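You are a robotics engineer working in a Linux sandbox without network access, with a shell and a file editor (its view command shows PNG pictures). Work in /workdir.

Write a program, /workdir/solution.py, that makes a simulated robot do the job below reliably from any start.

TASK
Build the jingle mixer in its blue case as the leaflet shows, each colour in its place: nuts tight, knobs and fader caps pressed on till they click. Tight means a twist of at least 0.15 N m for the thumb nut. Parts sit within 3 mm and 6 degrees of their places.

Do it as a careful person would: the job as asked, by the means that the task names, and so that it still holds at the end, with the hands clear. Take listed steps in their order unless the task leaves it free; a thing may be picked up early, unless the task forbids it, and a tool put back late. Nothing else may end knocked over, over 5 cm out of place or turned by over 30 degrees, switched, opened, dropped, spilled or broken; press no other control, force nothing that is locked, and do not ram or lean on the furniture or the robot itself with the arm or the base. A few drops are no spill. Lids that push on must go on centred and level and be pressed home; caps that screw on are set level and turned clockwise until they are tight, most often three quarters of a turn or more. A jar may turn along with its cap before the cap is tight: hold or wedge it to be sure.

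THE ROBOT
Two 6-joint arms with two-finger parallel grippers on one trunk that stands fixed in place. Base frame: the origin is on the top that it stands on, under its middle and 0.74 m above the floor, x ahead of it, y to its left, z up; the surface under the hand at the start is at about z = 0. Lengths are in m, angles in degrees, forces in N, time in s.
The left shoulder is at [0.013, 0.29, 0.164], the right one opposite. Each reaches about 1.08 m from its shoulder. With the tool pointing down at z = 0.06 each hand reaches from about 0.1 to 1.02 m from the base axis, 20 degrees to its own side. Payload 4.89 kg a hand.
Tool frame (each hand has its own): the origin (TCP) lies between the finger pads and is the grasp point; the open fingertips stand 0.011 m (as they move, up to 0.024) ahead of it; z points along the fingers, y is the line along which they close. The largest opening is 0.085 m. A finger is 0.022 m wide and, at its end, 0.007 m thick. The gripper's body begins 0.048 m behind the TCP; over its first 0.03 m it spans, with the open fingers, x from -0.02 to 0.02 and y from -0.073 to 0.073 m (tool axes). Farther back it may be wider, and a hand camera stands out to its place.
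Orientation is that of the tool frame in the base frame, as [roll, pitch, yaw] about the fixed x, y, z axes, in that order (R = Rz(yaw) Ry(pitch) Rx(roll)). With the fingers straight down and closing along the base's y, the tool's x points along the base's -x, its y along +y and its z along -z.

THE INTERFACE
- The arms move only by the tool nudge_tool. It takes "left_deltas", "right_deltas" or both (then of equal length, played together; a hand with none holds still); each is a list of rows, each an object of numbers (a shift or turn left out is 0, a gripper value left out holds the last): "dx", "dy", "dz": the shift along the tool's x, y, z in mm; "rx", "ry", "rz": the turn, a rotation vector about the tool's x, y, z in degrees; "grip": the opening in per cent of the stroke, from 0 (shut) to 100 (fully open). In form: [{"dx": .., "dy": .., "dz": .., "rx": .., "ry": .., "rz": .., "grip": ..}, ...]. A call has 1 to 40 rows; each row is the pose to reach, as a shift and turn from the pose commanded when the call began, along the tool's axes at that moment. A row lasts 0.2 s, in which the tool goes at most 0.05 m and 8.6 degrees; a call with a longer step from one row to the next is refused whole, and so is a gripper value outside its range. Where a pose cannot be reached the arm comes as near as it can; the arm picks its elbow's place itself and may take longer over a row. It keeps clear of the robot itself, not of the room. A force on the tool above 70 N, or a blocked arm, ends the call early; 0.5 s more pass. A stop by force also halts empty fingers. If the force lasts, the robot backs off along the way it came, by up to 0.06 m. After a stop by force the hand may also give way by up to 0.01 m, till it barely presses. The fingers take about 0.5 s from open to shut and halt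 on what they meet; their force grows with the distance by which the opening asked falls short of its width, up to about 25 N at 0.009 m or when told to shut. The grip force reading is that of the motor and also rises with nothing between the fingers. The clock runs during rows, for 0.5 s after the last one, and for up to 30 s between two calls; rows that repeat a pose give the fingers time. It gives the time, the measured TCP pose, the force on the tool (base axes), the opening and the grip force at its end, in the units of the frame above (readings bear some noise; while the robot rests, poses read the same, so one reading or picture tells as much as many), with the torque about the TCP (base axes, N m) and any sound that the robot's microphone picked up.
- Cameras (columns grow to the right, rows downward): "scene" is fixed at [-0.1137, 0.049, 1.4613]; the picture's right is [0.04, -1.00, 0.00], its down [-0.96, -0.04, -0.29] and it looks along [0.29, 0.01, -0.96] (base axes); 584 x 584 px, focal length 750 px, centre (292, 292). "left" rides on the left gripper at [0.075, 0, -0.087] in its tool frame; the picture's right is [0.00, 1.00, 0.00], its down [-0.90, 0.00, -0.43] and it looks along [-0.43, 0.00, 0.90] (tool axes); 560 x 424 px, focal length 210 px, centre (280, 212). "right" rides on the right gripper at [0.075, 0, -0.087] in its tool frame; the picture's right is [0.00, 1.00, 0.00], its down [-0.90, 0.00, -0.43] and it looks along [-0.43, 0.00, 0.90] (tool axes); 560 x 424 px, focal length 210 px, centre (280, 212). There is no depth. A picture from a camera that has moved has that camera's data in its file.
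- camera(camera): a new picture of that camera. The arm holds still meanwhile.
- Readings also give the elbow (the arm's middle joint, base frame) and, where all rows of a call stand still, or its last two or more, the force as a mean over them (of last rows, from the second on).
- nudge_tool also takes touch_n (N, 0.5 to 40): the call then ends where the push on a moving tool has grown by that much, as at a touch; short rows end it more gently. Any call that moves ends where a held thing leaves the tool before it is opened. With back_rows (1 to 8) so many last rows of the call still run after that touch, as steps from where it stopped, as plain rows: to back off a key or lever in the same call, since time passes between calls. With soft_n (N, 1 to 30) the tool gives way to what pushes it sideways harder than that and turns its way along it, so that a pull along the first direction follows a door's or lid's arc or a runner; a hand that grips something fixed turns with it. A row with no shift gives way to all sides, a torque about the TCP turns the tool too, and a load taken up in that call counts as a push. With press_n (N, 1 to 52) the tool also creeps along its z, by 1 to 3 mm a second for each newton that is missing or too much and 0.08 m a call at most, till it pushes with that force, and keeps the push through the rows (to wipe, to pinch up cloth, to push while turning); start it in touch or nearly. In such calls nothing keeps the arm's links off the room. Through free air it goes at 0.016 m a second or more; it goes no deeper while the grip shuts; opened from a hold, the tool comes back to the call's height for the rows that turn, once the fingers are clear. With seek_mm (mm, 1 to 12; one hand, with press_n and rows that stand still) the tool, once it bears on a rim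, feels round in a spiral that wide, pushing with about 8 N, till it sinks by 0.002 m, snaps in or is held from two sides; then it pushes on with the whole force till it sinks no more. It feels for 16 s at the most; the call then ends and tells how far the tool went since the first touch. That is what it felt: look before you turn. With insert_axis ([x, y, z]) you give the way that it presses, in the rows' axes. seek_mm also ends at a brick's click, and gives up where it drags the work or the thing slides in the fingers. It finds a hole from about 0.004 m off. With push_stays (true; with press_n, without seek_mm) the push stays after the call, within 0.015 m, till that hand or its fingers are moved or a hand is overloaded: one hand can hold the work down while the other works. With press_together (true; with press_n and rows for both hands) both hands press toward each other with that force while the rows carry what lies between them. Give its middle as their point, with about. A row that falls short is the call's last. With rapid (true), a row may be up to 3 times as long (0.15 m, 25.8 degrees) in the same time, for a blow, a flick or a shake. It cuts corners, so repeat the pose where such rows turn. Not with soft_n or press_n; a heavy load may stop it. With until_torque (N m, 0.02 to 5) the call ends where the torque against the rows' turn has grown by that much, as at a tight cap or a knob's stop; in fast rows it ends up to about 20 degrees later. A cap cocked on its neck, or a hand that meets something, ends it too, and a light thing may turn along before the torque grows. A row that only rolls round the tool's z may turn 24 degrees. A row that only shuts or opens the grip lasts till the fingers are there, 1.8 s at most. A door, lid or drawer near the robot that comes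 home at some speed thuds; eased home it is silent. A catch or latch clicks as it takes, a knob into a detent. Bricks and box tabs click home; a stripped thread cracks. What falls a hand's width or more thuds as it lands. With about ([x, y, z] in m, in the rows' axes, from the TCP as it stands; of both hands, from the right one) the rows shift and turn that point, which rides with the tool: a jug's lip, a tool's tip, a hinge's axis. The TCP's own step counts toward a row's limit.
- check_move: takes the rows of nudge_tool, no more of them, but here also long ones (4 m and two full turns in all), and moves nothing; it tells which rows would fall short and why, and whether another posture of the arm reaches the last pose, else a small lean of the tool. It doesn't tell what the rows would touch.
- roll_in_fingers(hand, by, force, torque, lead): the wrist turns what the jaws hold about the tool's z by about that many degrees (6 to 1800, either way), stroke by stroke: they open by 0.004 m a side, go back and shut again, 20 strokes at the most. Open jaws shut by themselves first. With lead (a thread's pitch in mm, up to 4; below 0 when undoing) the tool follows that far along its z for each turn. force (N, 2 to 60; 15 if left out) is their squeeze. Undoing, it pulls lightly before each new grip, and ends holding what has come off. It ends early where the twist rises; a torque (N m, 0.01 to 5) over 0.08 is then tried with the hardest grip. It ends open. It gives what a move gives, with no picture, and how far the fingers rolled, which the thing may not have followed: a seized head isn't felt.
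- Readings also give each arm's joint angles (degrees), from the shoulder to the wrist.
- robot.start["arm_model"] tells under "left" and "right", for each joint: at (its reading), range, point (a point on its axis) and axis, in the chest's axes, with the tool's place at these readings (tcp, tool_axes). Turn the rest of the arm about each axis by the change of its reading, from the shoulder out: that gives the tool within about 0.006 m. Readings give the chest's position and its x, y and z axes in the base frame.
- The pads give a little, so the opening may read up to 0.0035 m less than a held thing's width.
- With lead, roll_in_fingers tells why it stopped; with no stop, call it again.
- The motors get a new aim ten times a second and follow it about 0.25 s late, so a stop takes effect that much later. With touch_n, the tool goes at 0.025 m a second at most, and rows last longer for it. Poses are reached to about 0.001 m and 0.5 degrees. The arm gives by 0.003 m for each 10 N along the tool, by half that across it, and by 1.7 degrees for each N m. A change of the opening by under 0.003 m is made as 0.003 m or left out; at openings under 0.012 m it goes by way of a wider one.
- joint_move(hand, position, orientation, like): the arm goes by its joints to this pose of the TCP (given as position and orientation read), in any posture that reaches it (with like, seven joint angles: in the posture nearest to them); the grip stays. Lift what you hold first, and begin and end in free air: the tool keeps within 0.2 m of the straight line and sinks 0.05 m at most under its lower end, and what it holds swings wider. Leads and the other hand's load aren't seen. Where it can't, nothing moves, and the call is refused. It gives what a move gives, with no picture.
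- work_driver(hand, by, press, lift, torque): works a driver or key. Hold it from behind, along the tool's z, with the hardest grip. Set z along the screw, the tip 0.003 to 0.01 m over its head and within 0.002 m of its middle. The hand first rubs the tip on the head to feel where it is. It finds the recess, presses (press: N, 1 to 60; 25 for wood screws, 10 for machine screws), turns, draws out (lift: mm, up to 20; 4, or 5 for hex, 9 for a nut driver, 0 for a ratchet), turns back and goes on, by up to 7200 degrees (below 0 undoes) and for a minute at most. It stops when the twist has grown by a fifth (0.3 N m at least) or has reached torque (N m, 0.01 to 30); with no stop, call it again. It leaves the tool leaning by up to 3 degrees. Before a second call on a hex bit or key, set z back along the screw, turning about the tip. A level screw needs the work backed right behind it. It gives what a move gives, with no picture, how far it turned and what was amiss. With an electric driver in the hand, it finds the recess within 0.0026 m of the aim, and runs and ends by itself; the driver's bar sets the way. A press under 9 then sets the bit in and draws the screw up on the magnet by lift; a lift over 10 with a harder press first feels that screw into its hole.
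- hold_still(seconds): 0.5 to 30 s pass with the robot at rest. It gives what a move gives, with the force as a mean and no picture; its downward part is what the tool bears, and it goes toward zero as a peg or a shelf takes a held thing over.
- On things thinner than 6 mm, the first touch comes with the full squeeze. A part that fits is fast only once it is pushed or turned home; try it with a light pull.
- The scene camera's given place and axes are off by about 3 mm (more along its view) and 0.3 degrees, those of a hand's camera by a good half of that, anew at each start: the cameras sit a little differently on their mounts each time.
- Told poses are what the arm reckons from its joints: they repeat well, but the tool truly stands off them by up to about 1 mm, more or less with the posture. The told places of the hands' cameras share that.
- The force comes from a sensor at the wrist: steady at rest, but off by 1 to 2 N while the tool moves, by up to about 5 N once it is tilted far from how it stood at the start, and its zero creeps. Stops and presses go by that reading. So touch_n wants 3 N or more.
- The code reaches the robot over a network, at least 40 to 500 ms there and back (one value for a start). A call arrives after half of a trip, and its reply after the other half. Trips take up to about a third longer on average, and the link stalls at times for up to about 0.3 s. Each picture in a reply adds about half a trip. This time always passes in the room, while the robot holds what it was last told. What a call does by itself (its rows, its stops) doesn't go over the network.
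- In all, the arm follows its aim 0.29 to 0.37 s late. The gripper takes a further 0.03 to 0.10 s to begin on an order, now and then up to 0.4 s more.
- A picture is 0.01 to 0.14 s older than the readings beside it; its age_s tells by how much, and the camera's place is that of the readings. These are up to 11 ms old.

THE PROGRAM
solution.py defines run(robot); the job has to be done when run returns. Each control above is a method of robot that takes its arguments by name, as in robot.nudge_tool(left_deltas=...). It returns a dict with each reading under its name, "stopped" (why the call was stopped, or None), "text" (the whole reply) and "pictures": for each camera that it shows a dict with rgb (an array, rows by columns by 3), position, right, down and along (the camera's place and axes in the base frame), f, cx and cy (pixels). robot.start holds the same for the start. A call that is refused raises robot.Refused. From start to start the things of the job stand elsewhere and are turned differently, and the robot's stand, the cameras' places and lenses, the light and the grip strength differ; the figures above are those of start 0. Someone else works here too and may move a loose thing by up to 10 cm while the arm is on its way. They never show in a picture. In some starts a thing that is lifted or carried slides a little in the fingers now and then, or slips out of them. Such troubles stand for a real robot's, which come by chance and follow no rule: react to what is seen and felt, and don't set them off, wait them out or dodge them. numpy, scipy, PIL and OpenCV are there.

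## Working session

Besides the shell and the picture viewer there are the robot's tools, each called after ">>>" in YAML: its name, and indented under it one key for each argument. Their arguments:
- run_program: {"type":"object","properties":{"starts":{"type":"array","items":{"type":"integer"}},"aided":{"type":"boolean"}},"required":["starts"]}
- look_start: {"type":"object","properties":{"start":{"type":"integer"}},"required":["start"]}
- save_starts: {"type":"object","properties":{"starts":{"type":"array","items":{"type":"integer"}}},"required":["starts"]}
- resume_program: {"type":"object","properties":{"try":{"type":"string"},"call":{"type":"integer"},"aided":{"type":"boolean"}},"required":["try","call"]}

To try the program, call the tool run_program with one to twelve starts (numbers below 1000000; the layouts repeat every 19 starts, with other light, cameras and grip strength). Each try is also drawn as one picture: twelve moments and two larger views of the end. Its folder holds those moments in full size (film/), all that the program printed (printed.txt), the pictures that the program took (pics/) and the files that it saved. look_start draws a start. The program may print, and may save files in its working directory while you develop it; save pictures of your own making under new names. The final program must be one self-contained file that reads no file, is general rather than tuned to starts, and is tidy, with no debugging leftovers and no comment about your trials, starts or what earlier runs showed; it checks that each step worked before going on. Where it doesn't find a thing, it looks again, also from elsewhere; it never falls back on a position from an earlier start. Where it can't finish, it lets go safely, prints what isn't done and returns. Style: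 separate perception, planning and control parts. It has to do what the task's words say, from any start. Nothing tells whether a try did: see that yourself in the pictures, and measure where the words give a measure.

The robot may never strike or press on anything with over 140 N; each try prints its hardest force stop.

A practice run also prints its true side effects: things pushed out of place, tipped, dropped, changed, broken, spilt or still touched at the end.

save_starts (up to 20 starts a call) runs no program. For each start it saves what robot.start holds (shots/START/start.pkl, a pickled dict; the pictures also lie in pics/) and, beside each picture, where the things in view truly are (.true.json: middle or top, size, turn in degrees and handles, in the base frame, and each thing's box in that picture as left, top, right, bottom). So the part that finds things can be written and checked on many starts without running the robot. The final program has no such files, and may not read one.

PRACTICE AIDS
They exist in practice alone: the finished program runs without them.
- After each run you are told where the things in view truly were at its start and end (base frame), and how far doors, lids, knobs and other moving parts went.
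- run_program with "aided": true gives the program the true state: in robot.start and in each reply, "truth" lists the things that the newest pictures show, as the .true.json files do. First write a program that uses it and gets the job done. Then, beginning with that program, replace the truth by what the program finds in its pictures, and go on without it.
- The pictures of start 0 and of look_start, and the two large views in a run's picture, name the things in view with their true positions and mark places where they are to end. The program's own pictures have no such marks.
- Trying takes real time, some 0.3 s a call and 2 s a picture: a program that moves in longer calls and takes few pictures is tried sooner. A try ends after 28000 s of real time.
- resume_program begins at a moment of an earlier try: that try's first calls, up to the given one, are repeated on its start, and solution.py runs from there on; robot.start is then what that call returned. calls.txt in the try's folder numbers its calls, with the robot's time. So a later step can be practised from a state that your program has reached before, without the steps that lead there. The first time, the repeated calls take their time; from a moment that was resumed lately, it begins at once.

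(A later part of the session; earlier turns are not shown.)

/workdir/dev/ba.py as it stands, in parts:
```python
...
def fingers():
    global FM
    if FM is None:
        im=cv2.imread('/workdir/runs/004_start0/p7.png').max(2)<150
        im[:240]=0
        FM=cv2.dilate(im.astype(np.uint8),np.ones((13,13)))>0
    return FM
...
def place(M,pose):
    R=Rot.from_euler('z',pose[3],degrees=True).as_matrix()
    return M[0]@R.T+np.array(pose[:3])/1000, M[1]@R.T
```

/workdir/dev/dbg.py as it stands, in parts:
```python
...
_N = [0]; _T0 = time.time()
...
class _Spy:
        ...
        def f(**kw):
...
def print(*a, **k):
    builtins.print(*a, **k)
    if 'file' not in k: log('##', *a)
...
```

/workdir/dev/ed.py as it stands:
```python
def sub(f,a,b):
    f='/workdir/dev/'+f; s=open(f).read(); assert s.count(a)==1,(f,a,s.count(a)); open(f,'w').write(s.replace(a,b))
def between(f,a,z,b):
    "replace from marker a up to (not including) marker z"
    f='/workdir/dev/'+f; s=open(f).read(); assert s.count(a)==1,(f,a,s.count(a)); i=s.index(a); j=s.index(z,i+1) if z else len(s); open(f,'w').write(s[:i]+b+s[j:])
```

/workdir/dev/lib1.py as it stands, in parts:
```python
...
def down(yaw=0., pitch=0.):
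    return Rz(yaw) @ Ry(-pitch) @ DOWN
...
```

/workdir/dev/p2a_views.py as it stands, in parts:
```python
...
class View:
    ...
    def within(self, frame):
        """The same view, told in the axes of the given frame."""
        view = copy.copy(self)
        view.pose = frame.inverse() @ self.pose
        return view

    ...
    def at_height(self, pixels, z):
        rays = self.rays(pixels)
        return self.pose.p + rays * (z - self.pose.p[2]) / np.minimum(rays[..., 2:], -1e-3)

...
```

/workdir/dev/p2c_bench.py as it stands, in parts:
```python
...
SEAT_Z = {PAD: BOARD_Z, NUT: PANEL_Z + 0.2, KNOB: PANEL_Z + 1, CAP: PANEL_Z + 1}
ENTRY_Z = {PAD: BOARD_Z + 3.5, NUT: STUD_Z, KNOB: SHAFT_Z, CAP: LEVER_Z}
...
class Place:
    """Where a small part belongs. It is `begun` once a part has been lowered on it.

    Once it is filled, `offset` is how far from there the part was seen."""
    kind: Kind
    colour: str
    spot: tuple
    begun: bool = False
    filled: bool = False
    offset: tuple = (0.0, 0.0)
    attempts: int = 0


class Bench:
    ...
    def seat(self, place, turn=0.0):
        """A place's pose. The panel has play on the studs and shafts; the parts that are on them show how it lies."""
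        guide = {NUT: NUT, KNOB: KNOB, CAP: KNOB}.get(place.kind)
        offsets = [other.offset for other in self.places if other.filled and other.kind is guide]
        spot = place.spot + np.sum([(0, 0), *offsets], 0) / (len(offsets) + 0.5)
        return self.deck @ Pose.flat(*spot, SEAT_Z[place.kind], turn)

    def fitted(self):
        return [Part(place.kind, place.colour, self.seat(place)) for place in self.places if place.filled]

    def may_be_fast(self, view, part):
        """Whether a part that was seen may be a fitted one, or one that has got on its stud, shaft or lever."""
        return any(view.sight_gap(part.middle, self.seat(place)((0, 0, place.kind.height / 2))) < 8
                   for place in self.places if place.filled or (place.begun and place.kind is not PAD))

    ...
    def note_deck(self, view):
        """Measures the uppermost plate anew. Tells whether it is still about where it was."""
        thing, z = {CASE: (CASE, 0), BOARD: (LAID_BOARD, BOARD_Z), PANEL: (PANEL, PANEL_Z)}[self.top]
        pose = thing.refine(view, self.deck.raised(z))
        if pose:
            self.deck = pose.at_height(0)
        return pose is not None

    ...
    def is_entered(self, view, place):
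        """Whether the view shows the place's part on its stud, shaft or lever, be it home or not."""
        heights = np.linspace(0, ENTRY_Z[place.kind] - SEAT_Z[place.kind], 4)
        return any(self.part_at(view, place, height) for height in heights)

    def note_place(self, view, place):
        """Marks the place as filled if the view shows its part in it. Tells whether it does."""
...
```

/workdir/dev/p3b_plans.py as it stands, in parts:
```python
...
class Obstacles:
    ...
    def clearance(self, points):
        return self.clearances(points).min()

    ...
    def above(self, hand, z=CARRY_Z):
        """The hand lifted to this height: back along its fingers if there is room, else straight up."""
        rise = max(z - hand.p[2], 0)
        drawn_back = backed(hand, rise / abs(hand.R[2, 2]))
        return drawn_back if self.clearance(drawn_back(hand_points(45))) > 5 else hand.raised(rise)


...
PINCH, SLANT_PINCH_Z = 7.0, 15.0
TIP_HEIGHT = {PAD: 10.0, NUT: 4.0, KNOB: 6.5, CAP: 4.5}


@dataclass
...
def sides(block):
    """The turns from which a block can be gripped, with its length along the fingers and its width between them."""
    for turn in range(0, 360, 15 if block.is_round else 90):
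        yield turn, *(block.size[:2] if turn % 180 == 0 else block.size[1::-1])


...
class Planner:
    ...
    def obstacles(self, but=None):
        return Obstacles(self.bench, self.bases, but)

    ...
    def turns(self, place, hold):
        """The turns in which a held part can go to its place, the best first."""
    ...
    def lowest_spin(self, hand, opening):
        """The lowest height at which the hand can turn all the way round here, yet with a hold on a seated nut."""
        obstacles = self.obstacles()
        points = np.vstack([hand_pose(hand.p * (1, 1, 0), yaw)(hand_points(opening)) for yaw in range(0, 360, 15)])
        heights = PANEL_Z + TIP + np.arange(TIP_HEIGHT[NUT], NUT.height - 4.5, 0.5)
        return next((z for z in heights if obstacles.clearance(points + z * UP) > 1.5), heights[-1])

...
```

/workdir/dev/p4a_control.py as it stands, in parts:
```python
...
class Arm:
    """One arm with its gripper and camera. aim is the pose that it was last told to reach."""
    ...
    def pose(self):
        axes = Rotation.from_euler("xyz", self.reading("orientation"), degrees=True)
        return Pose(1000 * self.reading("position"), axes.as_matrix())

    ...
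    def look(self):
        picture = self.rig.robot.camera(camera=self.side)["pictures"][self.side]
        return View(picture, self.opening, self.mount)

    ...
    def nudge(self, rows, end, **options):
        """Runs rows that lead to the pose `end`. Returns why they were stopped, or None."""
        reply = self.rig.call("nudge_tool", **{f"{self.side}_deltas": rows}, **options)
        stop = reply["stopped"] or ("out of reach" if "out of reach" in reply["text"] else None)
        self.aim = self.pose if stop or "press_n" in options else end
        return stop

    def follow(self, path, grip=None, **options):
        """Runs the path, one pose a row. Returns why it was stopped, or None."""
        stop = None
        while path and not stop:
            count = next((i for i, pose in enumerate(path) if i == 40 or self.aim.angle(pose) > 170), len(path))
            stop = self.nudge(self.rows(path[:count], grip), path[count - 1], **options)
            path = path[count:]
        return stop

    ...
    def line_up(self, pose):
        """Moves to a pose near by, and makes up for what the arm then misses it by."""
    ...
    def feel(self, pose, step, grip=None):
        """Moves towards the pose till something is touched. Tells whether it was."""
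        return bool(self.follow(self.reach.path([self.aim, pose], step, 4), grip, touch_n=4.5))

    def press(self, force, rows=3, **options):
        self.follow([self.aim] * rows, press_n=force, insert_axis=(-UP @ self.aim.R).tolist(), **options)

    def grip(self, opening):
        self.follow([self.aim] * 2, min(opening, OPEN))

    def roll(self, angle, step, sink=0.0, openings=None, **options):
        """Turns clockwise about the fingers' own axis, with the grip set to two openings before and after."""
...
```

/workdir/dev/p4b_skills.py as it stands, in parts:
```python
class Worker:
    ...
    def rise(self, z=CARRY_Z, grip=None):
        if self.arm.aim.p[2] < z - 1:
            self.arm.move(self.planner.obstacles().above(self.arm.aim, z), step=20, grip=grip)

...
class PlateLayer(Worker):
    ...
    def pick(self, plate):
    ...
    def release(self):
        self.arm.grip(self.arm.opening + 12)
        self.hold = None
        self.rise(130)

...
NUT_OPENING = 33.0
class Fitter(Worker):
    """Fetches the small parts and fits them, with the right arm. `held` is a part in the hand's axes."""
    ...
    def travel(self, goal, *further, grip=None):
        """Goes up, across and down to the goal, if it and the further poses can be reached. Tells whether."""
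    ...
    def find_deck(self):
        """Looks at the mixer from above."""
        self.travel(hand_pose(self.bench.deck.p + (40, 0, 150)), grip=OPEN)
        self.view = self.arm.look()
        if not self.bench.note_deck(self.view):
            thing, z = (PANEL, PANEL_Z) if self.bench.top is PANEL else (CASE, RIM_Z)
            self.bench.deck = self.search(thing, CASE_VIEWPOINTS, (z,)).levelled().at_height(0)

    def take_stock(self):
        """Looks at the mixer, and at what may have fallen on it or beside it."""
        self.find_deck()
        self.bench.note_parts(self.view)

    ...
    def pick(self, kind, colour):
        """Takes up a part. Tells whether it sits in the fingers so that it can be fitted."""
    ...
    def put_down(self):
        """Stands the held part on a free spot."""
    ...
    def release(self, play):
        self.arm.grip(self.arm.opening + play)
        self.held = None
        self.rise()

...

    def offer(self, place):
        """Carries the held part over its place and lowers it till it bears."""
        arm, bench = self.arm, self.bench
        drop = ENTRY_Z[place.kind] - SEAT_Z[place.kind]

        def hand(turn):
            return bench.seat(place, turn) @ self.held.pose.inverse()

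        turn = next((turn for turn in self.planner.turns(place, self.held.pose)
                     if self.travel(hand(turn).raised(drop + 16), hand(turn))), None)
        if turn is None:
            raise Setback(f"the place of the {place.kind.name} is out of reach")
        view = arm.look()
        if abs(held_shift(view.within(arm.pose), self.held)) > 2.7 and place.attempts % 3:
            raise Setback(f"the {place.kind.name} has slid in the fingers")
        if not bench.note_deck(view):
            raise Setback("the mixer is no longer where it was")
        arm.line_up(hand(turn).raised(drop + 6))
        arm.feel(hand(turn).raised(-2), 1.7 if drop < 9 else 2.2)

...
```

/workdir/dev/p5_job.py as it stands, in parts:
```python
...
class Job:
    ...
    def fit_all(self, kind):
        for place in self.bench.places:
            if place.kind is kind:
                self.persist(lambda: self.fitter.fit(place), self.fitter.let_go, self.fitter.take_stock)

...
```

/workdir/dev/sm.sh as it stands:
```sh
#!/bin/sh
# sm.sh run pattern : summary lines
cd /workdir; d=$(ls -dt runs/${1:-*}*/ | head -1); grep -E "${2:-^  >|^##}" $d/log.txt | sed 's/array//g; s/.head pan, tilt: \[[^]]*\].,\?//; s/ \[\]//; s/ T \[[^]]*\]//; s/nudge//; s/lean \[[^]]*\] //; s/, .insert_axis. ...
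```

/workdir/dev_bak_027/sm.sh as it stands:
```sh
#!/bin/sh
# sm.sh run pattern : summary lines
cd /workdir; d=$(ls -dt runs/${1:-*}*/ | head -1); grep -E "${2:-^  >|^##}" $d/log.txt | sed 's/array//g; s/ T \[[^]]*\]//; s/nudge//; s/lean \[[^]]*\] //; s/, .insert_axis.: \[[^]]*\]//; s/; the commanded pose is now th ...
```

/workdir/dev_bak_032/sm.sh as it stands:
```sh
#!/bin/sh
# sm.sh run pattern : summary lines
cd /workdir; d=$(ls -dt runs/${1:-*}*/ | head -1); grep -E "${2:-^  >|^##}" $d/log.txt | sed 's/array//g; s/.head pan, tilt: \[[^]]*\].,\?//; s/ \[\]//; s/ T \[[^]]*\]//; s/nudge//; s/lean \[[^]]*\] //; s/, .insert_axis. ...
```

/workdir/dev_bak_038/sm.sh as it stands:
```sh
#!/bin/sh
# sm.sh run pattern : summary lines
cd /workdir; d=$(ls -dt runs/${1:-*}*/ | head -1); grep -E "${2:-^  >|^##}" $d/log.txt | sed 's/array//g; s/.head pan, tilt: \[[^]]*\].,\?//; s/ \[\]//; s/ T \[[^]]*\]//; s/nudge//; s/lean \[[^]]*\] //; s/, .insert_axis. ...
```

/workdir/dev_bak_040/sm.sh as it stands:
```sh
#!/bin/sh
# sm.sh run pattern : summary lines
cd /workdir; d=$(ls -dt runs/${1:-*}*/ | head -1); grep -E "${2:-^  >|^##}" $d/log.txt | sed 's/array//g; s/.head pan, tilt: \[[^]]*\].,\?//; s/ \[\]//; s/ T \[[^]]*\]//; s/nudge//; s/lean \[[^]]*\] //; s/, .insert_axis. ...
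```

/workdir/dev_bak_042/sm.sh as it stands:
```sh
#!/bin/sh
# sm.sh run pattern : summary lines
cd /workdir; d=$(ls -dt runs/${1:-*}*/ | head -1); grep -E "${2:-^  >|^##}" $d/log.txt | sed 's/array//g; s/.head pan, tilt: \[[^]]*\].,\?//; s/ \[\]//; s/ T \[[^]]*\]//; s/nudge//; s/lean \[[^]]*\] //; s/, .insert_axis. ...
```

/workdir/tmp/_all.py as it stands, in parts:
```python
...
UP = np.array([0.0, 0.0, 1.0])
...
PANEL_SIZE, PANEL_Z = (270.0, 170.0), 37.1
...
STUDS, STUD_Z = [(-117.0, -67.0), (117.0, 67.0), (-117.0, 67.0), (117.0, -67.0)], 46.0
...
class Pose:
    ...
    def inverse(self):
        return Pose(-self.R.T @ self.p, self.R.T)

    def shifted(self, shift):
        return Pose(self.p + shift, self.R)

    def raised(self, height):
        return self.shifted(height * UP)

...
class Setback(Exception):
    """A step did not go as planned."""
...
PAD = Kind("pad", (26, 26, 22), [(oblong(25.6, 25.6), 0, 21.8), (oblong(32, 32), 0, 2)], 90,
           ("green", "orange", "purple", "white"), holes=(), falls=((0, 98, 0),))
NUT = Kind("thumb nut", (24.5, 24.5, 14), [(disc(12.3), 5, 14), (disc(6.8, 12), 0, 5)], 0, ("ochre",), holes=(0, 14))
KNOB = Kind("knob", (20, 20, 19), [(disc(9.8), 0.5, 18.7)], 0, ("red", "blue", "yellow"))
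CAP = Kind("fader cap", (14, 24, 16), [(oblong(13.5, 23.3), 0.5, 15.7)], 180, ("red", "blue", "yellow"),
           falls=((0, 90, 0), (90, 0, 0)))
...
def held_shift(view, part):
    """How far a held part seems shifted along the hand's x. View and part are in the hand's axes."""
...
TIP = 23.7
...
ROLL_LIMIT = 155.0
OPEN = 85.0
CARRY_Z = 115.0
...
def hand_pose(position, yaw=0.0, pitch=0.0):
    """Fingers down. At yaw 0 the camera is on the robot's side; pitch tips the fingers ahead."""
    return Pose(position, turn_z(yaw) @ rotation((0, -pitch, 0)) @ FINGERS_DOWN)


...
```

```bash
cd /workdir && cat > dev/e_.py <<'E'
from ed import *
sub('p2c_bench.py','for place in self.places if place.filled or (place.begun and place.kind is not PAD))','for place in self.places if place.filled or place.begun)')
sub('p2c_bench.py','It is `begun` once a part has been lowered on it.','It is `begun` while a part may be on its stud, shaft or lever.')
sub('p4a_control.py','''Returns why they were stopped, or None."""''','''Returns why they were stopped, if they were."""''')
sub('p4a_control.py','''if "out of reach" in reply["text"] else None)''','''if "out of reach" in reply["text"] else "")''')
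sub('p4a_control.py','''Returns why it was stopped, or None."""
        stop = None''','''Returns why it was stopped, if it was."""
        stop = ""''')
between('p4b_skills.py','    def offer(self, place):',None,'''    def fetch(self, kind, colour):
        """Takes up a part so that it can be fitted. One that lies badly is first stood on a free spot."""
        for _ in range(6):
            if self.pick(kind, colour):
                return
            self.put_down()
        raise Setback(f"the {kind.name} could not be gripped squarely")

    def come_over(self, place, hand, height, grip=None):
        """Goes this high over a pose that is given in the seated part's axes. Returns the part's turn."""
        for turn in self.planner.turns(place, hand.inverse()):
            goal = self.bench.seat(place, turn) @ hand
            if self.travel(goal.raised(height), goal, grip=grip):
                return turn
        raise Setback(f"the place of the {place.kind.name} is out of reach")

    def offer(self, place):
        """Carries the held part over its place and lowers it till it bears."""
        arm, bench, hand = self.arm, self.bench, self.held.pose.inverse()
        drop = ENTRY_Z[place.kind] - SEAT_Z[place.kind]
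        place.begun = place.kind is not PAD
        turn = self.come_over(place, hand, drop + 16)
        view = arm.look()
        if abs(held_shift(view.within(arm.pose), self.held)) > 2.7 and place.attempts % 3:
            raise Setback(f"the {place.kind.name} has slid in the fingers")
        if not bench.note_deck(view):
            raise Setback("the mixer is no longer where it was")
        seated = bench.seat(place, turn) @ hand
        arm.line_up(seated.raised(drop + 6))
        arm.feel(seated.raised(-2), 1.7 if drop < 9 else 2.2)

    def foot_height(self):
        return (self.arm.pose @ self.held.pose).p[2]

    def sink(self, z, force, least_drop):
        """Presses, and then feels round, till the held part's foot is below z or has dropped. Tells whether."""
        z = max(z, self.foot_height() - least_drop)
        self.arm.press(force, rows=5)
        if self.foot_height() > z:
            self.arm.press(force, seek_mm=3)
        return self.foot_height() <= z

    def seat_pad(self):
        """A pad that will not sink may be in already, and low in the fingers. It is let go, and the camera tells."""
        self.sink(SEAT_Z[PAD] + 1.5, 7, 2.6)
        self.release(5)

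    def press_on(self, place):
        """Presses a knob or cap on till it clicks: held in the fingers, and if that won't do, from above."""
        rig, clicks = self.arm.rig, self.arm.rig.clicks
        if self.held:
            if not self.sink(ENTRY_Z[place.kind] - 4, 10, 5) and rig.clicks == clicks:
                raise Setback(f"the {place.kind.name} did not go on")
            if rig.clicks == clicks:
                self.arm.press(25, rows=5)
            self.release(8)
        is_home = rig.clicks > clicks or self.press_from_above(place)
        if not is_home and rig.clicks == clicks:
            raise Setback(f"the {place.kind.name} did not click")

    def press_from_above(self, place):
        """Presses on a knob or cap with the shut fingertips. Tells whether it is then right down."""
        arm, hand = self.arm, hand_pose((0, 0, place.kind.height + TIP))
        home = self.bench.seat(place, self.come_over(place, hand, 18, grip=0)) @ hand
        arm.feel(home.raised(-2), 2.5)
        arm.press(32, rows=7)
        is_down = arm.pose.p[2] < home.p[2] + 0.5
        self.rise(grip=45)
        return is_down

    def screw_on(self, place):
        """Sets the held nut on its stud, or takes hold of the one that is on it, and screws it down."""
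        if not self.held:
            hand = hand_pose((0, 0, NUT.height - 5 + TIP))
            turn = self.come_over(place, hand, 18, NUT_OPENING)
            self.arm.feel(self.bench.seat(place, turn) @ hand, 3)
        elif not self.sink(STUD_Z - 1.5, 8, 2.2) or self.foot_height() < SEAT_Z[NUT] + 1:
            raise Setback("the nut did not go on its stud")
        self.held = None
        self.screw_down()

    def squeeze(self, force):
        """The opening to ask for, to grip a nut with about this force."""
        return NUT.size[0] - 9 * force / self.strength

    def screw_down(self):
        """Runs a nut down in light, quick strokes, then tries it and nips it up with a firm grip."""
        arm = self.arm
        lowest = self.planner.lowest_spin(arm.pose, NUT_OPENING)

        def regrip(roll, force):
            excess = arm.pose.p[2] - lowest - 0.9
            sink = min(excess, 0) + max(arm.pose.p[2] - HIGHEST_SPIN_Z - 0.9, 0)
            arm.roll(arm.reach.roll(arm.pose) - roll, 23.8, sink, (NUT_OPENING, self.squeeze(force)))
            if abs(arm.opening - NUT.size[0]) > 1.6:
                arm.grip(NUT_OPENING)
                raise Setback("the fingers have lost the nut")

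        arm.grip(self.squeeze(15))
        for _ in range(14):
            angle = arm.reach.roll(arm.pose) + ROLL_LIMIT
            if "torque" in arm.roll(angle, 23.8, angle / 360, until_torque=0.11):
                regrip(max(arm.reach.roll(arm.pose), -40), 30)
                if "torque" in arm.roll(70, 5, until_torque=0.18):
                    arm.roll(30, 5)
                    return self.release(8)
            regrip(ROLL_LIMIT, 15)
        raise Setback("the nut did not get tight")

    def views_of(self, place):
        """Looks at a place from where the hand is, and then from other sides."""
        for yaw in (None, 0, 90, 170):
            if yaw is None or self.travel(hand_pose(self.bench.seat(place).at_height(CARRY_Z).p, yaw), grip=OPEN):
                view = self.arm.look()
                if self.bench.note_deck(view):
                    yield view

    def fit(self, place):
        """Fills a place. A part that has already got on its stud, shaft or lever is made fast where it is."""
        place.attempts += 1
        place.begun = place.begun and any(self.bench.is_entered(view, place) for view in self.views_of(place))
        if not place.begun:
            self.fetch(place.kind, place.colour)
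            self.offer(place)
        if place.kind is PAD:
            self.seat_pad()
        elif place.kind is NUT:
            self.screw_on(place)
        else:
            self.press_on(place)
        if not any(self.bench.note_place(view, place) for view in self.views_of(place)):
            raise Setback(f"the {place.kind.name} does not sit in its place")


''')
sub('p4b_skills.py','''            excess = arm.pose.p[2] - lowest - 0.9
            sink = min(excess, 0) + max(arm.pose.p[2] - HIGHEST_SPIN_Z - 0.9, 0)
''','''            sink = arm.pose.p[2] - np.clip(arm.pose.p[2], lowest + 0.9, SPIN_HEIGHTS[-1] + 0.9)
''')
sub('p4b_skills.py','hand = hand_pose((0, 0, NUT.height - 5 + TIP))','hand = hand_pose((0, 0, SPIN_HEIGHTS[-1] - PANEL_Z))')
sub('p3b_plans.py','''        heights = PANEL_Z + TIP + np.arange(TIP_HEIGHT[NUT], NUT.height - 4.5, 0.5)
        return next((z for z in heights if obstacles.clearance(points + z * UP) > 1.5), heights[-1])''','''        return next((z for z in SPIN_HEIGHTS if obstacles.clearance(points + z * UP) > 1.5), SPIN_HEIGHTS[-1])''')
sub('p3b_plans.py','''TIP_HEIGHT = {PAD: 10.0, NUT: 4.0, KNOB: 6.5, CAP: 4.5}
''','''TIP_HEIGHT = {PAD: 10.0, NUT: 4.0, KNOB: 6.5, CAP: 4.5}
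SPIN_HEIGHTS = PANEL_Z + TIP + np.linspace(TIP_HEIGHT[NUT], NUT.height - 5, 11)
''')
sub('p5_job.py','self.fitter.let_go, self.fitter.take_stock)','self.fitter.let_go, self.fitter.take_stock, attempts=9)')
E
cd dev && python e_.py && cat > x_drop2.py <<'E'
_fit = Fitter.fit; _cnt = {}; _inj = [None]; _rng = [None]
def _tr(arm): return [(t['name'], [round(1000*c) for c in t['centre']], t['tilt']) for t in arm.rig.robot.truth if t['tilt'] > 4 and 'leaflet' not in t['name']]
def _dropping(f, place):
    arm = f.arm
    if _rng[0] is None: _rng[0] = np.random.default_rng(int(f.bench.deck.p.sum()*1000))
    rng = _rng[0]
    if place.attempts == 0:
        k = _cnt[place.kind] = _cnt.get(place.kind, 0) + 1
        _inj[0] = {(NUT, 1): 'mid', (NUT, 3): 'end', (KNOB, 1): 'half', (CAP, 1): 'half'}.get((place.kind, k)) if INJECT else None
        if (place.kind, k) in DROPS:
            f.fetch(place.kind, place.colour)
            s = f.bench.seat(place).p; a = arm.pose.p
            edge = f.bench.deck.p[1] - 135
            y = rng.uniform(edge, s[1]); x = s[0] + (a[0]-s[0])*(y-s[1])/(a[1]-s[1])
            f.travel(hand_pose((x, y-25, CARRY_Z), rng.uniform(-10, 100)))
            path = [arm.aim.shifted((0, d, 0)) for d in (10, 20, 30, 40, 50)]
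            arm.follow(path, arm.opening + 8); f.held = None; arm.rig.robot.hold_still(seconds=2)
            place.attempts += 1
            f.find_deck()
            print('DROP', place.colour, place.kind.name, _N[0], _tr(arm))
            f.take_stock()
    return _fit(f, place)
Fitter.fit = _dropping
_roll = Arm.roll; _k = [0]
def _rolling(arm, angle, step, *a, **k):
    r = _roll(arm, angle, step, *a, **k)
    if _inj[0] == 'mid':
        _k[0] += 1
        if _k[0] == 4: _inj[0] = None; raise Setback('i1')
    if _inj[0] == 'end' and k.get('until_torque') == 0.11 and r: _inj[0] = None; raise Setback('i2')
    return r
Arm.roll = _rolling
_po = Fitter.press_on
def _pressing(f, place):
    if _inj[0] == 'half': _inj[0] = None; f.release(8); raise Setback('i3')
    return _po(f, place)
Fitter.press_on = _pressing
INJECT = True
DROPS = {(NUT, 2), (NUT, 4), (KNOB, 3), (KNOB, 6), (CAP, 2), (CAP, 3)}
E
cd .. && dev/mk.sh dev/x_drop2.py && python -c "import solution"; rm -rf __pycache__
```

```text
(no output)
```

>>> run_program:
  starts: [161,162,163,164,165,166]
  aided: true

```text
start 161: the program ran to its end; ended at 1533 s after 875 calls; force stops 0; side effects: none; picture: runs/045_start161/film.png
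truly, at the start (base frame, m): circuit board middle [0.265, 0.375, 0.032], turned -90.0 degrees; front panel middle [0.549, 0.382, 0.027], turned 114.0 degrees; green jingle pad middle [0.385, -0.272, 0.015], turned -90.0 degrees; orange jingle pad middle [0.447, -0.29, 0.011], turned 71.0 degrees; purple jingle pad middle [0.385, -0.336, 0.015], turned -90.0 degrees; white jingle pad middle [0.379, -0.217, 0.015], turned 0.0 degrees; thumb nut middle [0.316, -0.22, 0.011], turned -146.0 degrees; thumb nut middle [0.373, -0.142, 0.011], turned -22.0 degrees; thumb nut middle [0.341, -0.29, 0.011], turned 5.0 degrees; thumb nut middle [0.325, -0.336, 0.011], turned -90.0 degrees; red knob middle [0.436, -0.238, 0.01], turned -13.0 degrees; red knob middle [0.283, -0.29, 0.014], turned 99.0 degrees; blue knob middle [0.268, -0.24, 0.014], turned -90.0 degrees; blue knob middle [0.232, -0.137, 0.014], turned 83.0 degrees; yellow knob middle [0.268, -0.19, 0.014], turned -90.0 degrees; yellow knob middle [0.268, -0.34, 0.014], turned -90.0 degrees
truly, at the end (base frame, m): circuit board middle [0.268, 0.061, 0.036], turned -90.0 degrees; front panel middle [0.269, 0.06, 0.047], turned -90.0 degrees; green jingle pad middle [0.264, 0.02, 0.034], turned 180.0 degrees; orange jingle pad middle [0.264, -0.022, 0.034], turned -1.0 degrees; purple jingle pad middle [0.222, 0.021, 0.034], turned -90.0 degrees; white jingle pad middle [0.222, -0.022, 0.034], turned -91.0 degrees; thumb nut middle [0.201, -0.056, 0.044], turned -168.0 degrees; thumb nut middle [0.202, 0.178, 0.044], turned 1.0 degrees; thumb nut middle [0.335, -0.057, 0.044], turned -12.0 degrees; thumb nut middle [0.336, 0.177, 0.044], turned -82.0 degrees; red knob middle [0.279, 0.141, 0.048], turned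 70.0 degrees; red knob middle [0.319, 0.14, 0.048], turned 143.0 degrees; blue knob middle [0.279, 0.103, 0.048], turned -65.0 degrees; blue knob middle [0.319, 0.102, 0.048], turned 67.0 degrees; yellow knob middle [0.318, 0.064, 0.048], turned -69.0 degrees; yellow knob middle [0.278, 0.065, 0.048], turned -31.0 degrees
Setback: i1.
DROP ochre thumb nut 247 [('thumb nut', [336, -95, 10], 37)]
Setback: i2.
DROP ochre thumb nut 371 [('thumb nut', [210, -83, 13], 90)]
Setback: the fingers met something beside the thumb nut.
Setback: i3.
DROP yellow knob 515 []
DROP yellow knob 598 []
Setback: i3.
DROP blue fader cap 701 []
Setback: the hand could not get at a blue fader cap.
DROP yellow fader cap 815 []
The mixer is built.

start 162: the program ran to its end; ended at 2278 s after 1403 calls; force stops 0; side effects: none; picture: runs/045_start162/film.png
truly, at the start (base frame, m): circuit board middle [0.265, 0.425, 0.032], turned -90.0 degrees; front panel middle [0.46, 0.425, 0.029], turned -90.0 degrees; green jingle pad middle [0.398, -0.184, 0.015], turned -50.0 degrees; orange jingle pad middle [0.401, -0.105, 0.015], turned -162.0 degrees; purple jingle pad middle [0.385, -0.286, 0.015], turned -90.0 degrees; white jingle pad middle [0.462, -0.269, 0.011], turned -146.0 degrees; thumb nut middle [0.325, -0.094, 0.011], turned -90.0 degrees; thumb nut middle [0.325, -0.158, 0.011], turned -90.0 degrees; thumb nut middle [0.335, -0.232, 0.011], turned -74.0 degrees; thumb nut middle [0.325, -0.286, 0.011], turned -90.0 degrees; red knob middle [0.268, -0.09, 0.014], turned -90.0 degrees; red knob middle [0.285, -0.234, 0.014], turned -161.0 degrees; blue knob middle [0.268, -0.19, 0.014], turned -90.0 degrees; blue knob middle [0.23, -0.099, 0.014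], turned 171.0 degrees; yellow knob middle [0.268, -0.14, 0.014], turned -90.0 degrees; yellow knob middle [0.268, -0.29, 0.014], turned -90.0 degrees
truly, at the end (base frame, m): circuit board middle [0.272, 0.111, 0.036], turned -91.0 degrees; front panel middle [0.272, 0.11, 0.047], turned -91.0 degrees; green jingle pad middle [0.268, 0.07, 0.034], turned 180.0 degrees; orange jingle pad middle [0.267, 0.028, 0.034], turned 89.0 degrees; purple jingle pad middle [0.226, 0.071, 0.034], turned -90.0 degrees; white jingle pad middle [0.225, 0.029, 0.034], turned 89.0 degrees; thumb nut middle [0.207, 0.228, 0.044], turned -69.0 degrees; thumb nut middle [0.204, -0.005, 0.044], turned -72.0 degrees; thumb nut middle [0.338, -0.007, 0.044], turned -78.0 degrees; thumb nut middle [0.341, 0.227, 0.044], turned -68.0 degrees; red knob middle [0.323, 0.19, 0.048], turned -33.0 degrees; red knob middle [0.283, 0.191, 0.048], turned -82.0 degrees; blue knob middle [0.283, 0.153, 0.048], turned -63.0 degrees; blue knob middle [0.323, 0.152, 0.048], turned -156.0 degrees; yellow knob middle [0.282, 0.115, 0.048], turned -106.0 degrees; yellow knob middle [0.322, 0.114, 0.048], turned -75.0 degrees
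Setback: i1.
DROP ochre thumb nut 247 [('thumb nut', [336, -45, 10], 35)]
Setback: i2.
DROP ochre thumb nut 369 [('thumb nut', [219, -45, 11], 48)]
Setback: i3.
DROP yellow knob 496 [('yellow knob', [292, 49, 47], 90)]
Setback: no yellow knob was found.
Setback: no yellow knob was found.
Setback: no yellow knob was found.
Setback: the knob could not be gripped squarely.
Setback: the knob could not be gripped squarely.
Setback: i3.
DROP blue fader cap 1093 []
Setback: the fader cap could not be gripped squarely.
Setback: the fingers met something beside the fader cap.
DROP yellow fader cap 1349 []
The mixer is built.

start 163: the program ran to its end; ended at 1596 s after 869 calls; force stops 0; side effects: none; picture: runs/045_start163/film.png
truly, at the start (base frame, m): circuit board middle [0.347, 0.402, 0.032], turned -92.0 degrees; front panel middle [0.594, 0.384, 0.029], turned 59.0 degrees; green jingle pad middle [0.503, -0.32, 0.011], turned -156.0 degrees; orange jingle pad middle [0.375, -0.144, 0.015], turned 137.0 degrees; purple jingle pad middle [0.435, -0.336, 0.015], turned -90.0 degrees; white jingle pad middle [0.373, -0.275, 0.015], turned 160.0 degrees; thumb nut middle [0.456, -0.088, 0.007], turned 51.0 degrees; thumb nut middle [0.431, -0.15, 0.011], turned -18.0 degrees; thumb nut middle [0.384, -0.2, 0.011], turned -118.0 degrees; thumb nut middle [0.375, -0.336, 0.011], turned -90.0 degrees; red knob middle [0.42, -0.287, 0.014], turned 154.0 degrees; red knob middle [0.318, -0.29, 0.014], turned -90.0 degrees; blue knob middle [0.322, -0.143, 0.014], turned 144.0 degrees; blue knob middle [0.175, -0.143, 0.01], turned -123.0 degrees; yellow knob middle [0.457, -0.227, 0.014], turned -106.0 degrees; yellow knob middle [0.318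, -0.34, 0.014], turned -90.0 degrees
truly, at the end (base frame, m): circuit board middle [0.2, 0.113, 0.036], turned -128.0 degrees; front panel middle [0.2, 0.114, 0.047], turned -128.0 degrees; green jingle pad middle [0.173, 0.084, 0.034], turned 52.0 degrees; orange jingle pad middle [0.146, 0.051, 0.034], turned -38.0 degrees; purple jingle pad middle [0.14, 0.11, 0.034], turned -128.0 degrees; white jingle pad middle [0.114, 0.077, 0.034], turned 52.0 degrees; thumb nut middle [0.323, 0.165, 0.044], turned -93.0 degrees; thumb nut middle [0.217, 0.247, 0.044], turned 0.0 degrees; thumb nut middle [0.074, 0.062, 0.044], turned -160.0 degrees; thumb nut middle [0.18, -0.02, 0.044], turned -72.0 degrees; red knob middle [0.256, 0.17, 0.048], turned -167.0 degrees; red knob middle [0.288, 0.146, 0.048], turned -83.0 degrees; blue knob middle [0.233, 0.14, 0.048], turned -110.0 degrees; blue knob middle [0.265, 0.116, 0.048], turned -133.0 degrees; yellow knob middle [0.242, 0.086, 0.048], turned 31.0 degrees; yellow knob middle [0.21, 0.11, 0.048], turned -29.0 degrees
Setback: i1.
DROP ochre thumb nut 259 [('thumb nut', [385, -82, 13], 90)]
Setback: the right arm was stopped: stopped in row 5 (right hand): the held thing left the tool; the commanded pose is now the measured one.
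Setback: i2.
Setback: the right arm was stopped: stopped in row 5 (right hand): the held thing left the tool; the commanded pose is now the measured one.
Setback: the right arm was stopped: stopped in row 9 (right hand): the held thing left the tool; the commanded pose is now the measured one.
Setback: the right arm was stopped: stopped in row 3 (right hand): the held thing left the tool; the commanded pose is now the measured one.
Setback: the right arm was stopped: stopped in row 15 (right hand): the held thing left the tool; the commanded pose is now the measured one.
Setback: i3.
DROP yellow knob 577 [('blue knob', [324, -171, 14], 87)]
DROP yellow knob 658 []
Setback: i3.
DROP blue fader cap 761 []
DROP yellow fader cap 823 []
The mixer is built.

start 164: the program ran to its end; ended at 2173 s after 1452 calls; force stops 0; side effects: none; picture: runs/045_start164/film.png
truly, at the start (base frame, m): circuit board middle [0.275, 0.38, 0.032], turned -88.0 degrees; front panel middle [0.47, 0.385, 0.029], turned -88.0 degrees; green jingle pad middle [0.37, -0.274, 0.015], turned -99.0 degrees; orange jingle pad middle [0.385, -0.144, 0.015], turned -90.0 degrees; purple jingle pad middle [0.385, -0.336, 0.015], turned -90.0 degrees; white jingle pad middle [0.462, -0.267, 0.011], turned 122.0 degrees; thumb nut middle [0.319, -0.156, 0.011], turned 90.0 degrees; thumb nut middle [0.316, -0.199, 0.011], turned -138.0 degrees; thumb nut middle [0.325, -0.272, 0.011], turned -90.0 degrees; thumb nut middle [0.325, -0.336, 0.011], turned -90.0 degrees; red knob middle [0.461, -0.317, 0.01], turned 153.0 degrees; red knob middle [0.372, -0.216, 0.014], turned 150.0 degrees; blue knob middle [0.268, -0.24, 0.014], turned -90.0 degrees; blue knob middle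 [0.229, -0.122, 0.014], turned -34.0 degrees; yellow knob middle [0.268, -0.19, 0.014], turned -90.0 degrees; yellow knob middle [0.268, -0.34, 0.014], turned -90.0 degrees
truly, at the end (base frame, m): circuit board middle [0.268, 0.06, 0.036], turned -90.0 degrees; front panel middle [0.269, 0.059, 0.047], turned -90.0 degrees; green jingle pad middle [0.264, 0.02, 0.034], turned -180.0 degrees; orange jingle pad middle [0.265, -0.022, 0.034], turned 180.0 degrees; purple jingle pad middle [0.222, 0.02, 0.034], turned -90.0 degrees; white jingle pad middle [0.222, -0.022, 0.034], turned 0.0 degrees; thumb nut middle [0.336, -0.057, 0.044], turned 87.0 degrees; thumb nut middle [0.202, -0.057, 0.044], turned -67.0 degrees; thumb nut middle [0.336, 0.177, 0.044], turned -84.0 degrees; thumb nut middle [0.202, 0.177, 0.044], turned -8.0 degrees; red knob middle [0.318, 0.14, 0.048], turned -160.0 degrees; red knob middle [0.278, 0.14, 0.048], turned -135.0 degrees; blue knob middle [0.278, 0.102, 0.048], turned -64.0 degrees; blue knob middle [0.318, 0.102, 0.048], turned -71.0 degrees; yellow knob middle [0.318, 0.064, 0.048], turned -24.0 degrees; yellow knob middle [0.278, 0.064, 0.048], turned -112.0 degrees
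Setback: the left arm was stopped: stopped in row 10 (left hand): the held thing left the tool; the commanded pose is now the measured one.
Setback: i1.
DROP ochre thumb nut 263 [('thumb nut', [336, -94, 13], 145)]
Setback: the right arm was stopped: stopped in row 7 (right hand): the held thing left the tool; the commanded pose is now the measured one.
Setback: i2.
Setback: the right arm was stopped: stopped in row 3 (right hand): the held thing left the tool; the commanded pose is now the measured one.
Setback: the right arm was stopped: stopped in row 1 (right hand): the held thing left the tool; the commanded pose is now the measured one.
Setback: i3.
DROP yellow knob 546 []
DROP yellow knob 626 [('yellow knob', [296, 24, 47], 87)]
Setback: the knob could not be gripped squarely.
Setback: i3.
Setback: the fader cap could not be gripped squarely.
DROP blue fader cap 1038 []
Setback: no blue fader cap was found.
Setback: no blue fader cap was found.
Setback: no blue fader cap was found.
Setback: no blue fader cap was found.
Setback: no blue fader cap was found.
Setback: no blue fader cap was found.
Setback: no blue fader cap was found.
Setback: no blue fader cap was found.
Setback: no blue fader cap was found.
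Stopped, because no blue fader cap was found. Not done: the fader caps.

start 165: the program ran to its end; ended at 1620 s after 1048 calls; force stops 0; side effects: none; picture: runs/045_start165/film.png
truly, at the start (base frame, m): circuit board middle [0.315, 0.425, 0.032], turned -90.0 degrees; front panel middle [0.51, 0.425, 0.029], turned -90.0 degrees; green jingle pad middle [0.435, -0.222, 0.015], turned -90.0 degrees; orange jingle pad middle [0.323, -0.19, 0.015], turned -94.0 degrees; purple jingle pad middle [0.435, -0.286, 0.015], turned -90.0 degrees; white jingle pad middle [0.435, -0.158, 0.015], turned -90.0 degrees; thumb nut middle [0.375, -0.094, 0.011], turned -90.0 degrees; thumb nut middle [0.418, -0.082, 0.011], turned -8.0 degrees; thumb nut middle [0.385, -0.191, 0.011], turned -139.0 degrees; thumb nut middle [0.375, -0.286, 0.011], turned -90.0 degrees; red knob middle [0.318, -0.09, 0.014], turned -90.0 degrees; red knob middle [0.318, -0.24, 0.014], turned -90.0 degrees; blue knob middle [0.485, -0.236, 0.01], turned -30.0 degrees; blue knob middle [0.242, -0.067, 0.014], turned -67.0 degrees; yellow knob middle [0.365, -0.141, 0.014], turned -121.0 degrees; yellow knob middle [0.318, -0.29, 0.014], turned -90.0 degrees
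truly, at the end (base frame, m): circuit board middle [0.318, 0.111, 0.036], turned -90.0 degrees; front panel middle [0.318, 0.11, 0.047], turned -90.0 degrees; green jingle pad middle [0.313, 0.07, 0.034], turned -180.0 degrees; orange jingle pad middle [0.313, 0.029, 0.034], turned 180.0 degrees; purple jingle pad middle [0.271, 0.071, 0.034], turned 90.0 degrees; white jingle pad middle [0.271, 0.029, 0.034], turned 0.0 degrees; thumb nut middle [0.385, -0.007, 0.044], turned -103.0 degrees; thumb nut middle [0.251, 0.227, 0.044], turned -36.0 degrees; thumb nut middle [0.251, -0.007, 0.044], turned -40.0 degrees; thumb nut middle [0.385, 0.227, 0.044], turned -73.0 degrees; red knob middle [0.367, 0.191, 0.048], turned -46.0 degrees; red knob middle [0.327, 0.191, 0.048], turned -19.0 degrees; blue knob middle [0.327, 0.153, 0.048], turned -2.0 degrees; blue knob middle [0.367, 0.153, 0.048], turned -31.0 degrees; yellow knob middle [0.328, 0.115, 0.048], turned 24.0 degrees; yellow knob middle [0.368, 0.115, 0.048], turned -118.0 degrees
Setback: i1.
Setback: the fingers missed the thumb nut.
Setback: i2.
DROP ochre thumb nut 308 []
Setback: i3.
DROP yellow knob 480 []
DROP yellow knob 563 []
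Setback: i3.
DROP blue fader cap 640 []
Setback: the hand could not get at a blue fader cap.
Setback: the fader cap could not be gripped squarely.
Setback: the fader cap could not be gripped squarely.
DROP yellow fader cap 1025 []
The mixer is built.

start 166: the program ran to its end; ended at 1900 s after 1072 calls; force stops 0; side effects: none; picture: runs/045_start166/film.png
truly, at the start (base frame, m): circuit board middle [0.265, 0.325, 0.032], turned -90.0 degrees; front panel middle [0.523, 0.324, 0.029], turned -47.0 degrees; green jingle pad middle [0.461, -0.312, 0.011], turned -104.0 degrees; orange jingle pad middle [0.385, -0.194, 0.015], turned -90.0 degrees; purple jingle pad middle [0.385, -0.386, 0.015], turned -90.0 degrees; white jingle pad middle [0.394, -0.256, 0.015], turned 109.0 degrees; thumb nut middle [0.325, -0.194, 0.011], turned -90.0 degrees; thumb nut middle [0.338, -0.271, 0.011], turned 175.0 degrees; thumb nut middle [0.325, -0.322, 0.011], turned -90.0 degrees; thumb nut middle [0.325, -0.386, 0.011], turned -90.0 degrees; red knob middle [0.268, -0.19, 0.014], turned -90.0 degrees; red knob middle [0.363, -0.344, 0.014], turned 157.0 degrees; blue knob middle [0.268, -0.29, 0.014], turned -90.0 degrees; blue knob middle [0.191, -0.169, 0.014], turned 73.0 degrees; yellow knob middle [0.297, -0.252, 0.014], turned -156.0 degrees; yellow knob middle [0.268, -0.39, 0.014], turned -90.0 degrees
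truly, at the end (base frame, m): circuit board middle [0.269, 0.011, 0.036], turned -90.0 degrees; front panel middle [0.269, 0.01, 0.047], turned -90.0 degrees; green jingle pad middle [0.264, -0.029, 0.034], turned 90.0 degrees; orange jingle pad middle [0.265, -0.072, 0.034], turned 180.0 degrees; purple jingle pad middle [0.223, -0.029, 0.034], turned -90.0 degrees; white jingle pad middle [0.222, -0.072, 0.034], turned 0.0 degrees; thumb nut middle [0.202, 0.127, 0.044], turned -8.0 degrees; thumb nut middle [0.336, -0.107, 0.044], turned 157.0 degrees; thumb nut middle [0.202, -0.107, 0.044], turned -7.0 degrees; thumb nut middle [0.336, 0.127, 0.044], turned -68.0 degrees; red knob middle [0.349, 0.163, 0.01], turned -169.0 degrees; red knob middle [0.319, 0.091, 0.048], turned -154.0 degrees; blue knob middle [0.319, 0.053, 0.048], turned -65.0 degrees; blue knob middle [0.189, -0.175, 0.014], turned 69.0 degrees; yellow knob middle [0.309, -0.007, 0.047], turned -65.0 degrees; yellow knob middle [0.319, 0.015, 0.048], turned -34.0 degrees
Setback: i1.
DROP ochre thumb nut 247 [('thumb nut', [333, -139, 7], 180)]
Setback: i2.
DROP ochre thumb nut 383 [('thumb nut', [211, -166, 17], 139)]
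Setback: i3.
Setback: the knob did not click.
Setback: the knob does not sit in its place.
DROP yellow knob 583 [('red knob', [349, 163, 10], 90)]
Setback: the knob does not sit in its place.
Setback: no red knob was found.
Setback: no red knob was found.
Setback: no red knob was found.
Setback: no red knob was found.
Setback: no red knob was found.
Setback: no red knob was found.
Setback: no red knob was found.
Setback: no red knob was found.
Setback: no red knob was found.
Stopped, because no red knob was found. Not done: the knobs; the fader caps.
```

```bash
cd /workdir && dev/sm.sh 045_start163 '^##|> approach|lowest' 200 | sed -n '5,34p'; echo; dev/sm.sh 045_start164 '^##|> approach' 190 | sed -n '7,22p'
```

```text
 > approach ('ochre', 'thumb nut', '[ 432.1 -150.3 4. ] yaw 0.00', 1.0, True, [('thumb nut', [0.431, -0.15], -18.0, 0, [0.004, 0.018])])
 > lowest_spin (64.8, '[250.6 176. 70.8] yaw 106.0 lean [ 0.4 -0.4]',)
## Setback: i1.
 > lowest_spin (64.8, '[251.4 174.8 69.4] yaw 105.8 lean [-0.3 -0.2]',)
 > approach ('ochre', 'thumb nut', '[ 385.4 -200.3 4. ] yaw 0.00', 0.96, True, [('thumb nut', [0.384, -0.2], -118.0, 0, [0.004, 0.018])])
## DROP ochre thumb nut 259 [('thumb nut', [385, -82, 13], 90)]
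 > approach ('ochre', 'thumb nut', '[ 376.4 -336.2 4. ] yaw 0.00', 0.93, True, [('thumb nut', [0.375, -0.336], -90.0, 0, [0.004, 0.018])])
 > lowest_spin (64.8, '[389.3 -56.6 70.7] yaw 16.2 lean [ 0.2 -0. ]', [('ochre', 'thumb nut', ([456., -90., 7.]), 0, 0.72), ('blue', 'knob', ([ 323., -142., 14.]), 0, 1.0)])
 > approach ('ochre', 'thumb nut', '[457.1 -88.1 0. ] yaw 0.00', 0.86, True, [('thumb nut', [0.456, -0.088], 51.0, 0, [0.0, 0.014])])
## Setback: the right arm was stopped: stopped in row 5 (right hand): the held thing left the tool.
 > approach ('ochre', 'thumb nut', '[461.5 -89.7 0. ] yaw 0.00', 0.93, True, [('thumb nut', [0.46, -0.089], 39.0, 0, [0.0, 0.014])])
 > lowest_spin (64.8, '[385. 177.3 71.2] yaw 46.1 lean [-0.1 0.1]',)
## Setback: i2.
 > lowest_spin (64.8, '[386. 177. 69.7] yaw 45.8 lean [0.3 0. ]',)
 > approach ('ochre', 'thumb nut', '[389. -90.1 12.3] yaw 84.17 tilt 90.00', 0.86, False, [('thumb nut', [0.388, -0.082], -180.0, 90, [-0.003, 0.027])])
## Setback: the right arm was stopped: stopped in row 5 (right hand): the held thing left the tool.
 > approach ('ochre', 'thumb nut', '[344.9 -84. 14. ] yaw 180.00 tilt 180.00', 1.0, False, [('thumb nut', [0.344, -0.084], -87.0, 180, [0.0, 0.014])])
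## Setback: the right arm was stopped: stopped in row 9 (right hand): the held thing left the tool.
 > approach ('ochre', 'thumb nut', '[ 316.4 -127.9 18. ] yaw 180.00 tilt 180.00', 0.89, False, [('thumb nut', [0.315, -0.128], -19.0, 180, [0.004, 0.018])])
## Setback: the right arm was stopped: stopped in row 3 (right hand): the held thing left the tool.
 > approach ('ochre', 'thumb nut', '[ 318. -123.8 18. ] yaw 180.00 tilt 180.00', 0.93, False, [('thumb nut', [0.316, -0.124], -22.0, 180, [0.004, 0.018])])
 > approach ('ochre', 'thumb nut', '[379.8 -44.8 37.1] yaw 0.00', 0.89, False, [('thumb nut', [0.379, -0.045], -98.0, 0, [0.037, 0.051])])
## Setback: the right arm was stopped: stopped in row 15 (right hand): the held thing left the tool.
 > approach ('ochre', 'thumb nut', '[ 395. -176.1 16.3] yaw -160.73 tilt 90.00', 0.96, False, [('thumb nut', [0.399, -0.181], 45.0, 90, [0.0, 0.033])])
 > approach ('ochre', 'thumb nut', '[ 400.3 -200.4 4. ] yaw 0.00', 0.96, True, [('thumb nut', [0.399, -0.2], 69.0, 0, [0.004, 0.018])])
 > lowest_spin (69.8, '[73.5 62.1 70.9] yaw -172.8 lean [ 0.8 -0.1]',)
 > approach ('red', 'knob', '[ 318.7 -290.4 4. ] yaw 0.00', 1.0, True, [('red knob', [0.318, -0.29], -90.0, 0, [0.004, 0.023])])
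## Setback: i3.
 > approach ('blue', 'knob', '[ 175.6 -143.2 0. ] yaw 0.00', 1.0, True, [('blue knob', [0.175, -0.143], -123.0, 0, [0.0, 0.019])])
 > approach ('yellow', 'knob', '[ 458.3 -226.9 4. ] yaw 0.00', 0.97, True, [('yellow knob', [0.457, -0.227], -106.0, 0, [0.004, 0.023])])

## Setback: i1.
 > approach ('ochre', 'thumb nut', '[ 315.5 -199.1 4. ] yaw 0.00', 1.0, True, [('thumb nut', [0.316, -0.199], -138.0, 0, [0.004, 0.018])])
## DROP ochre thumb nut 263 [('thumb nut', [336, -94, 13], 145)]
 > approach ('ochre', 'thumb nut', '[ 318.4 -156.2 4. ] yaw 0.00', 1.0, True, [('thumb nut', [0.319, -0.156], 90.0, 0, [0.004, 0.018])])
 > approach ('ochre', 'thumb nut', '[ 324.2 -272. 4. ] yaw 0.00', 1.0, True, [('thumb nut', [0.325, -0.272], -90.0, 0, [0.004, 0.018])])
## Setback: the right arm was stopped: stopped in row 7 (right hand): the held thing left the tool.
 > approach ('ochre', 'thumb nut', '[ 321.8 -267.2 4. ] yaw 0.00', 1.0, True, [('thumb nut', [0.323, -0.267], -92.0, 0, [0.004, 0.018])])
## Setback: i2.
 > approach ('ochre', 'thumb nut', '[336.1 -87.1 12.3] yaw 82.58 tilt 90.00', 0.93, False, [('thumb nut', [0.336, -0.094], 157.0, 145, [-0.002, 0.028])])
 > approach ('ochre', 'thumb nut', '[ 339.3 -286.8 18. ] yaw 180.00 tilt 180.00', 1.0, False, [('thumb nut', [0.34, -0.287], 156.0, 180, [0.004, 0.018])])
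## Setback: the right arm was stopped: stopped in row 3 (right hand): the held thing left the tool.
 > approach ('ochre', 'thumb nut', '[ 339.3 -292.1 18. ] yaw 180.00 tilt 180.00', 1.0, False, [('thumb nut', [0.34, -0.292], 166.0, 180, [0.004, 0.018])])
## Setback: the right arm was stopped: stopped in row 1 (right hand): the held thing left the tool.
 > approach ('ochre', 'thumb nut', '[ 346.7 -295.3 18. ] yaw 180.00 tilt 180.00', 1.0, False, [('thumb nut', [0.347, -0.295], 148.0, 180, [0.004, 0.018])])
 > approach ('ochre', 'thumb nut', '[ 344.9 -284.9 16.3] yaw 9.97 tilt 90.00', 1.0, False, [('thumb nut', [0.34, -0.28], -135.0, 90, [0.001, 0.031])])
 > approach ('ochre', 'thumb nut', '[ 319. -280. 4.] yaw 0.00', 1.0, True, [('thumb nut', [0.32, -0.28], -60.0, 0, [0.004, 0.018])])
```

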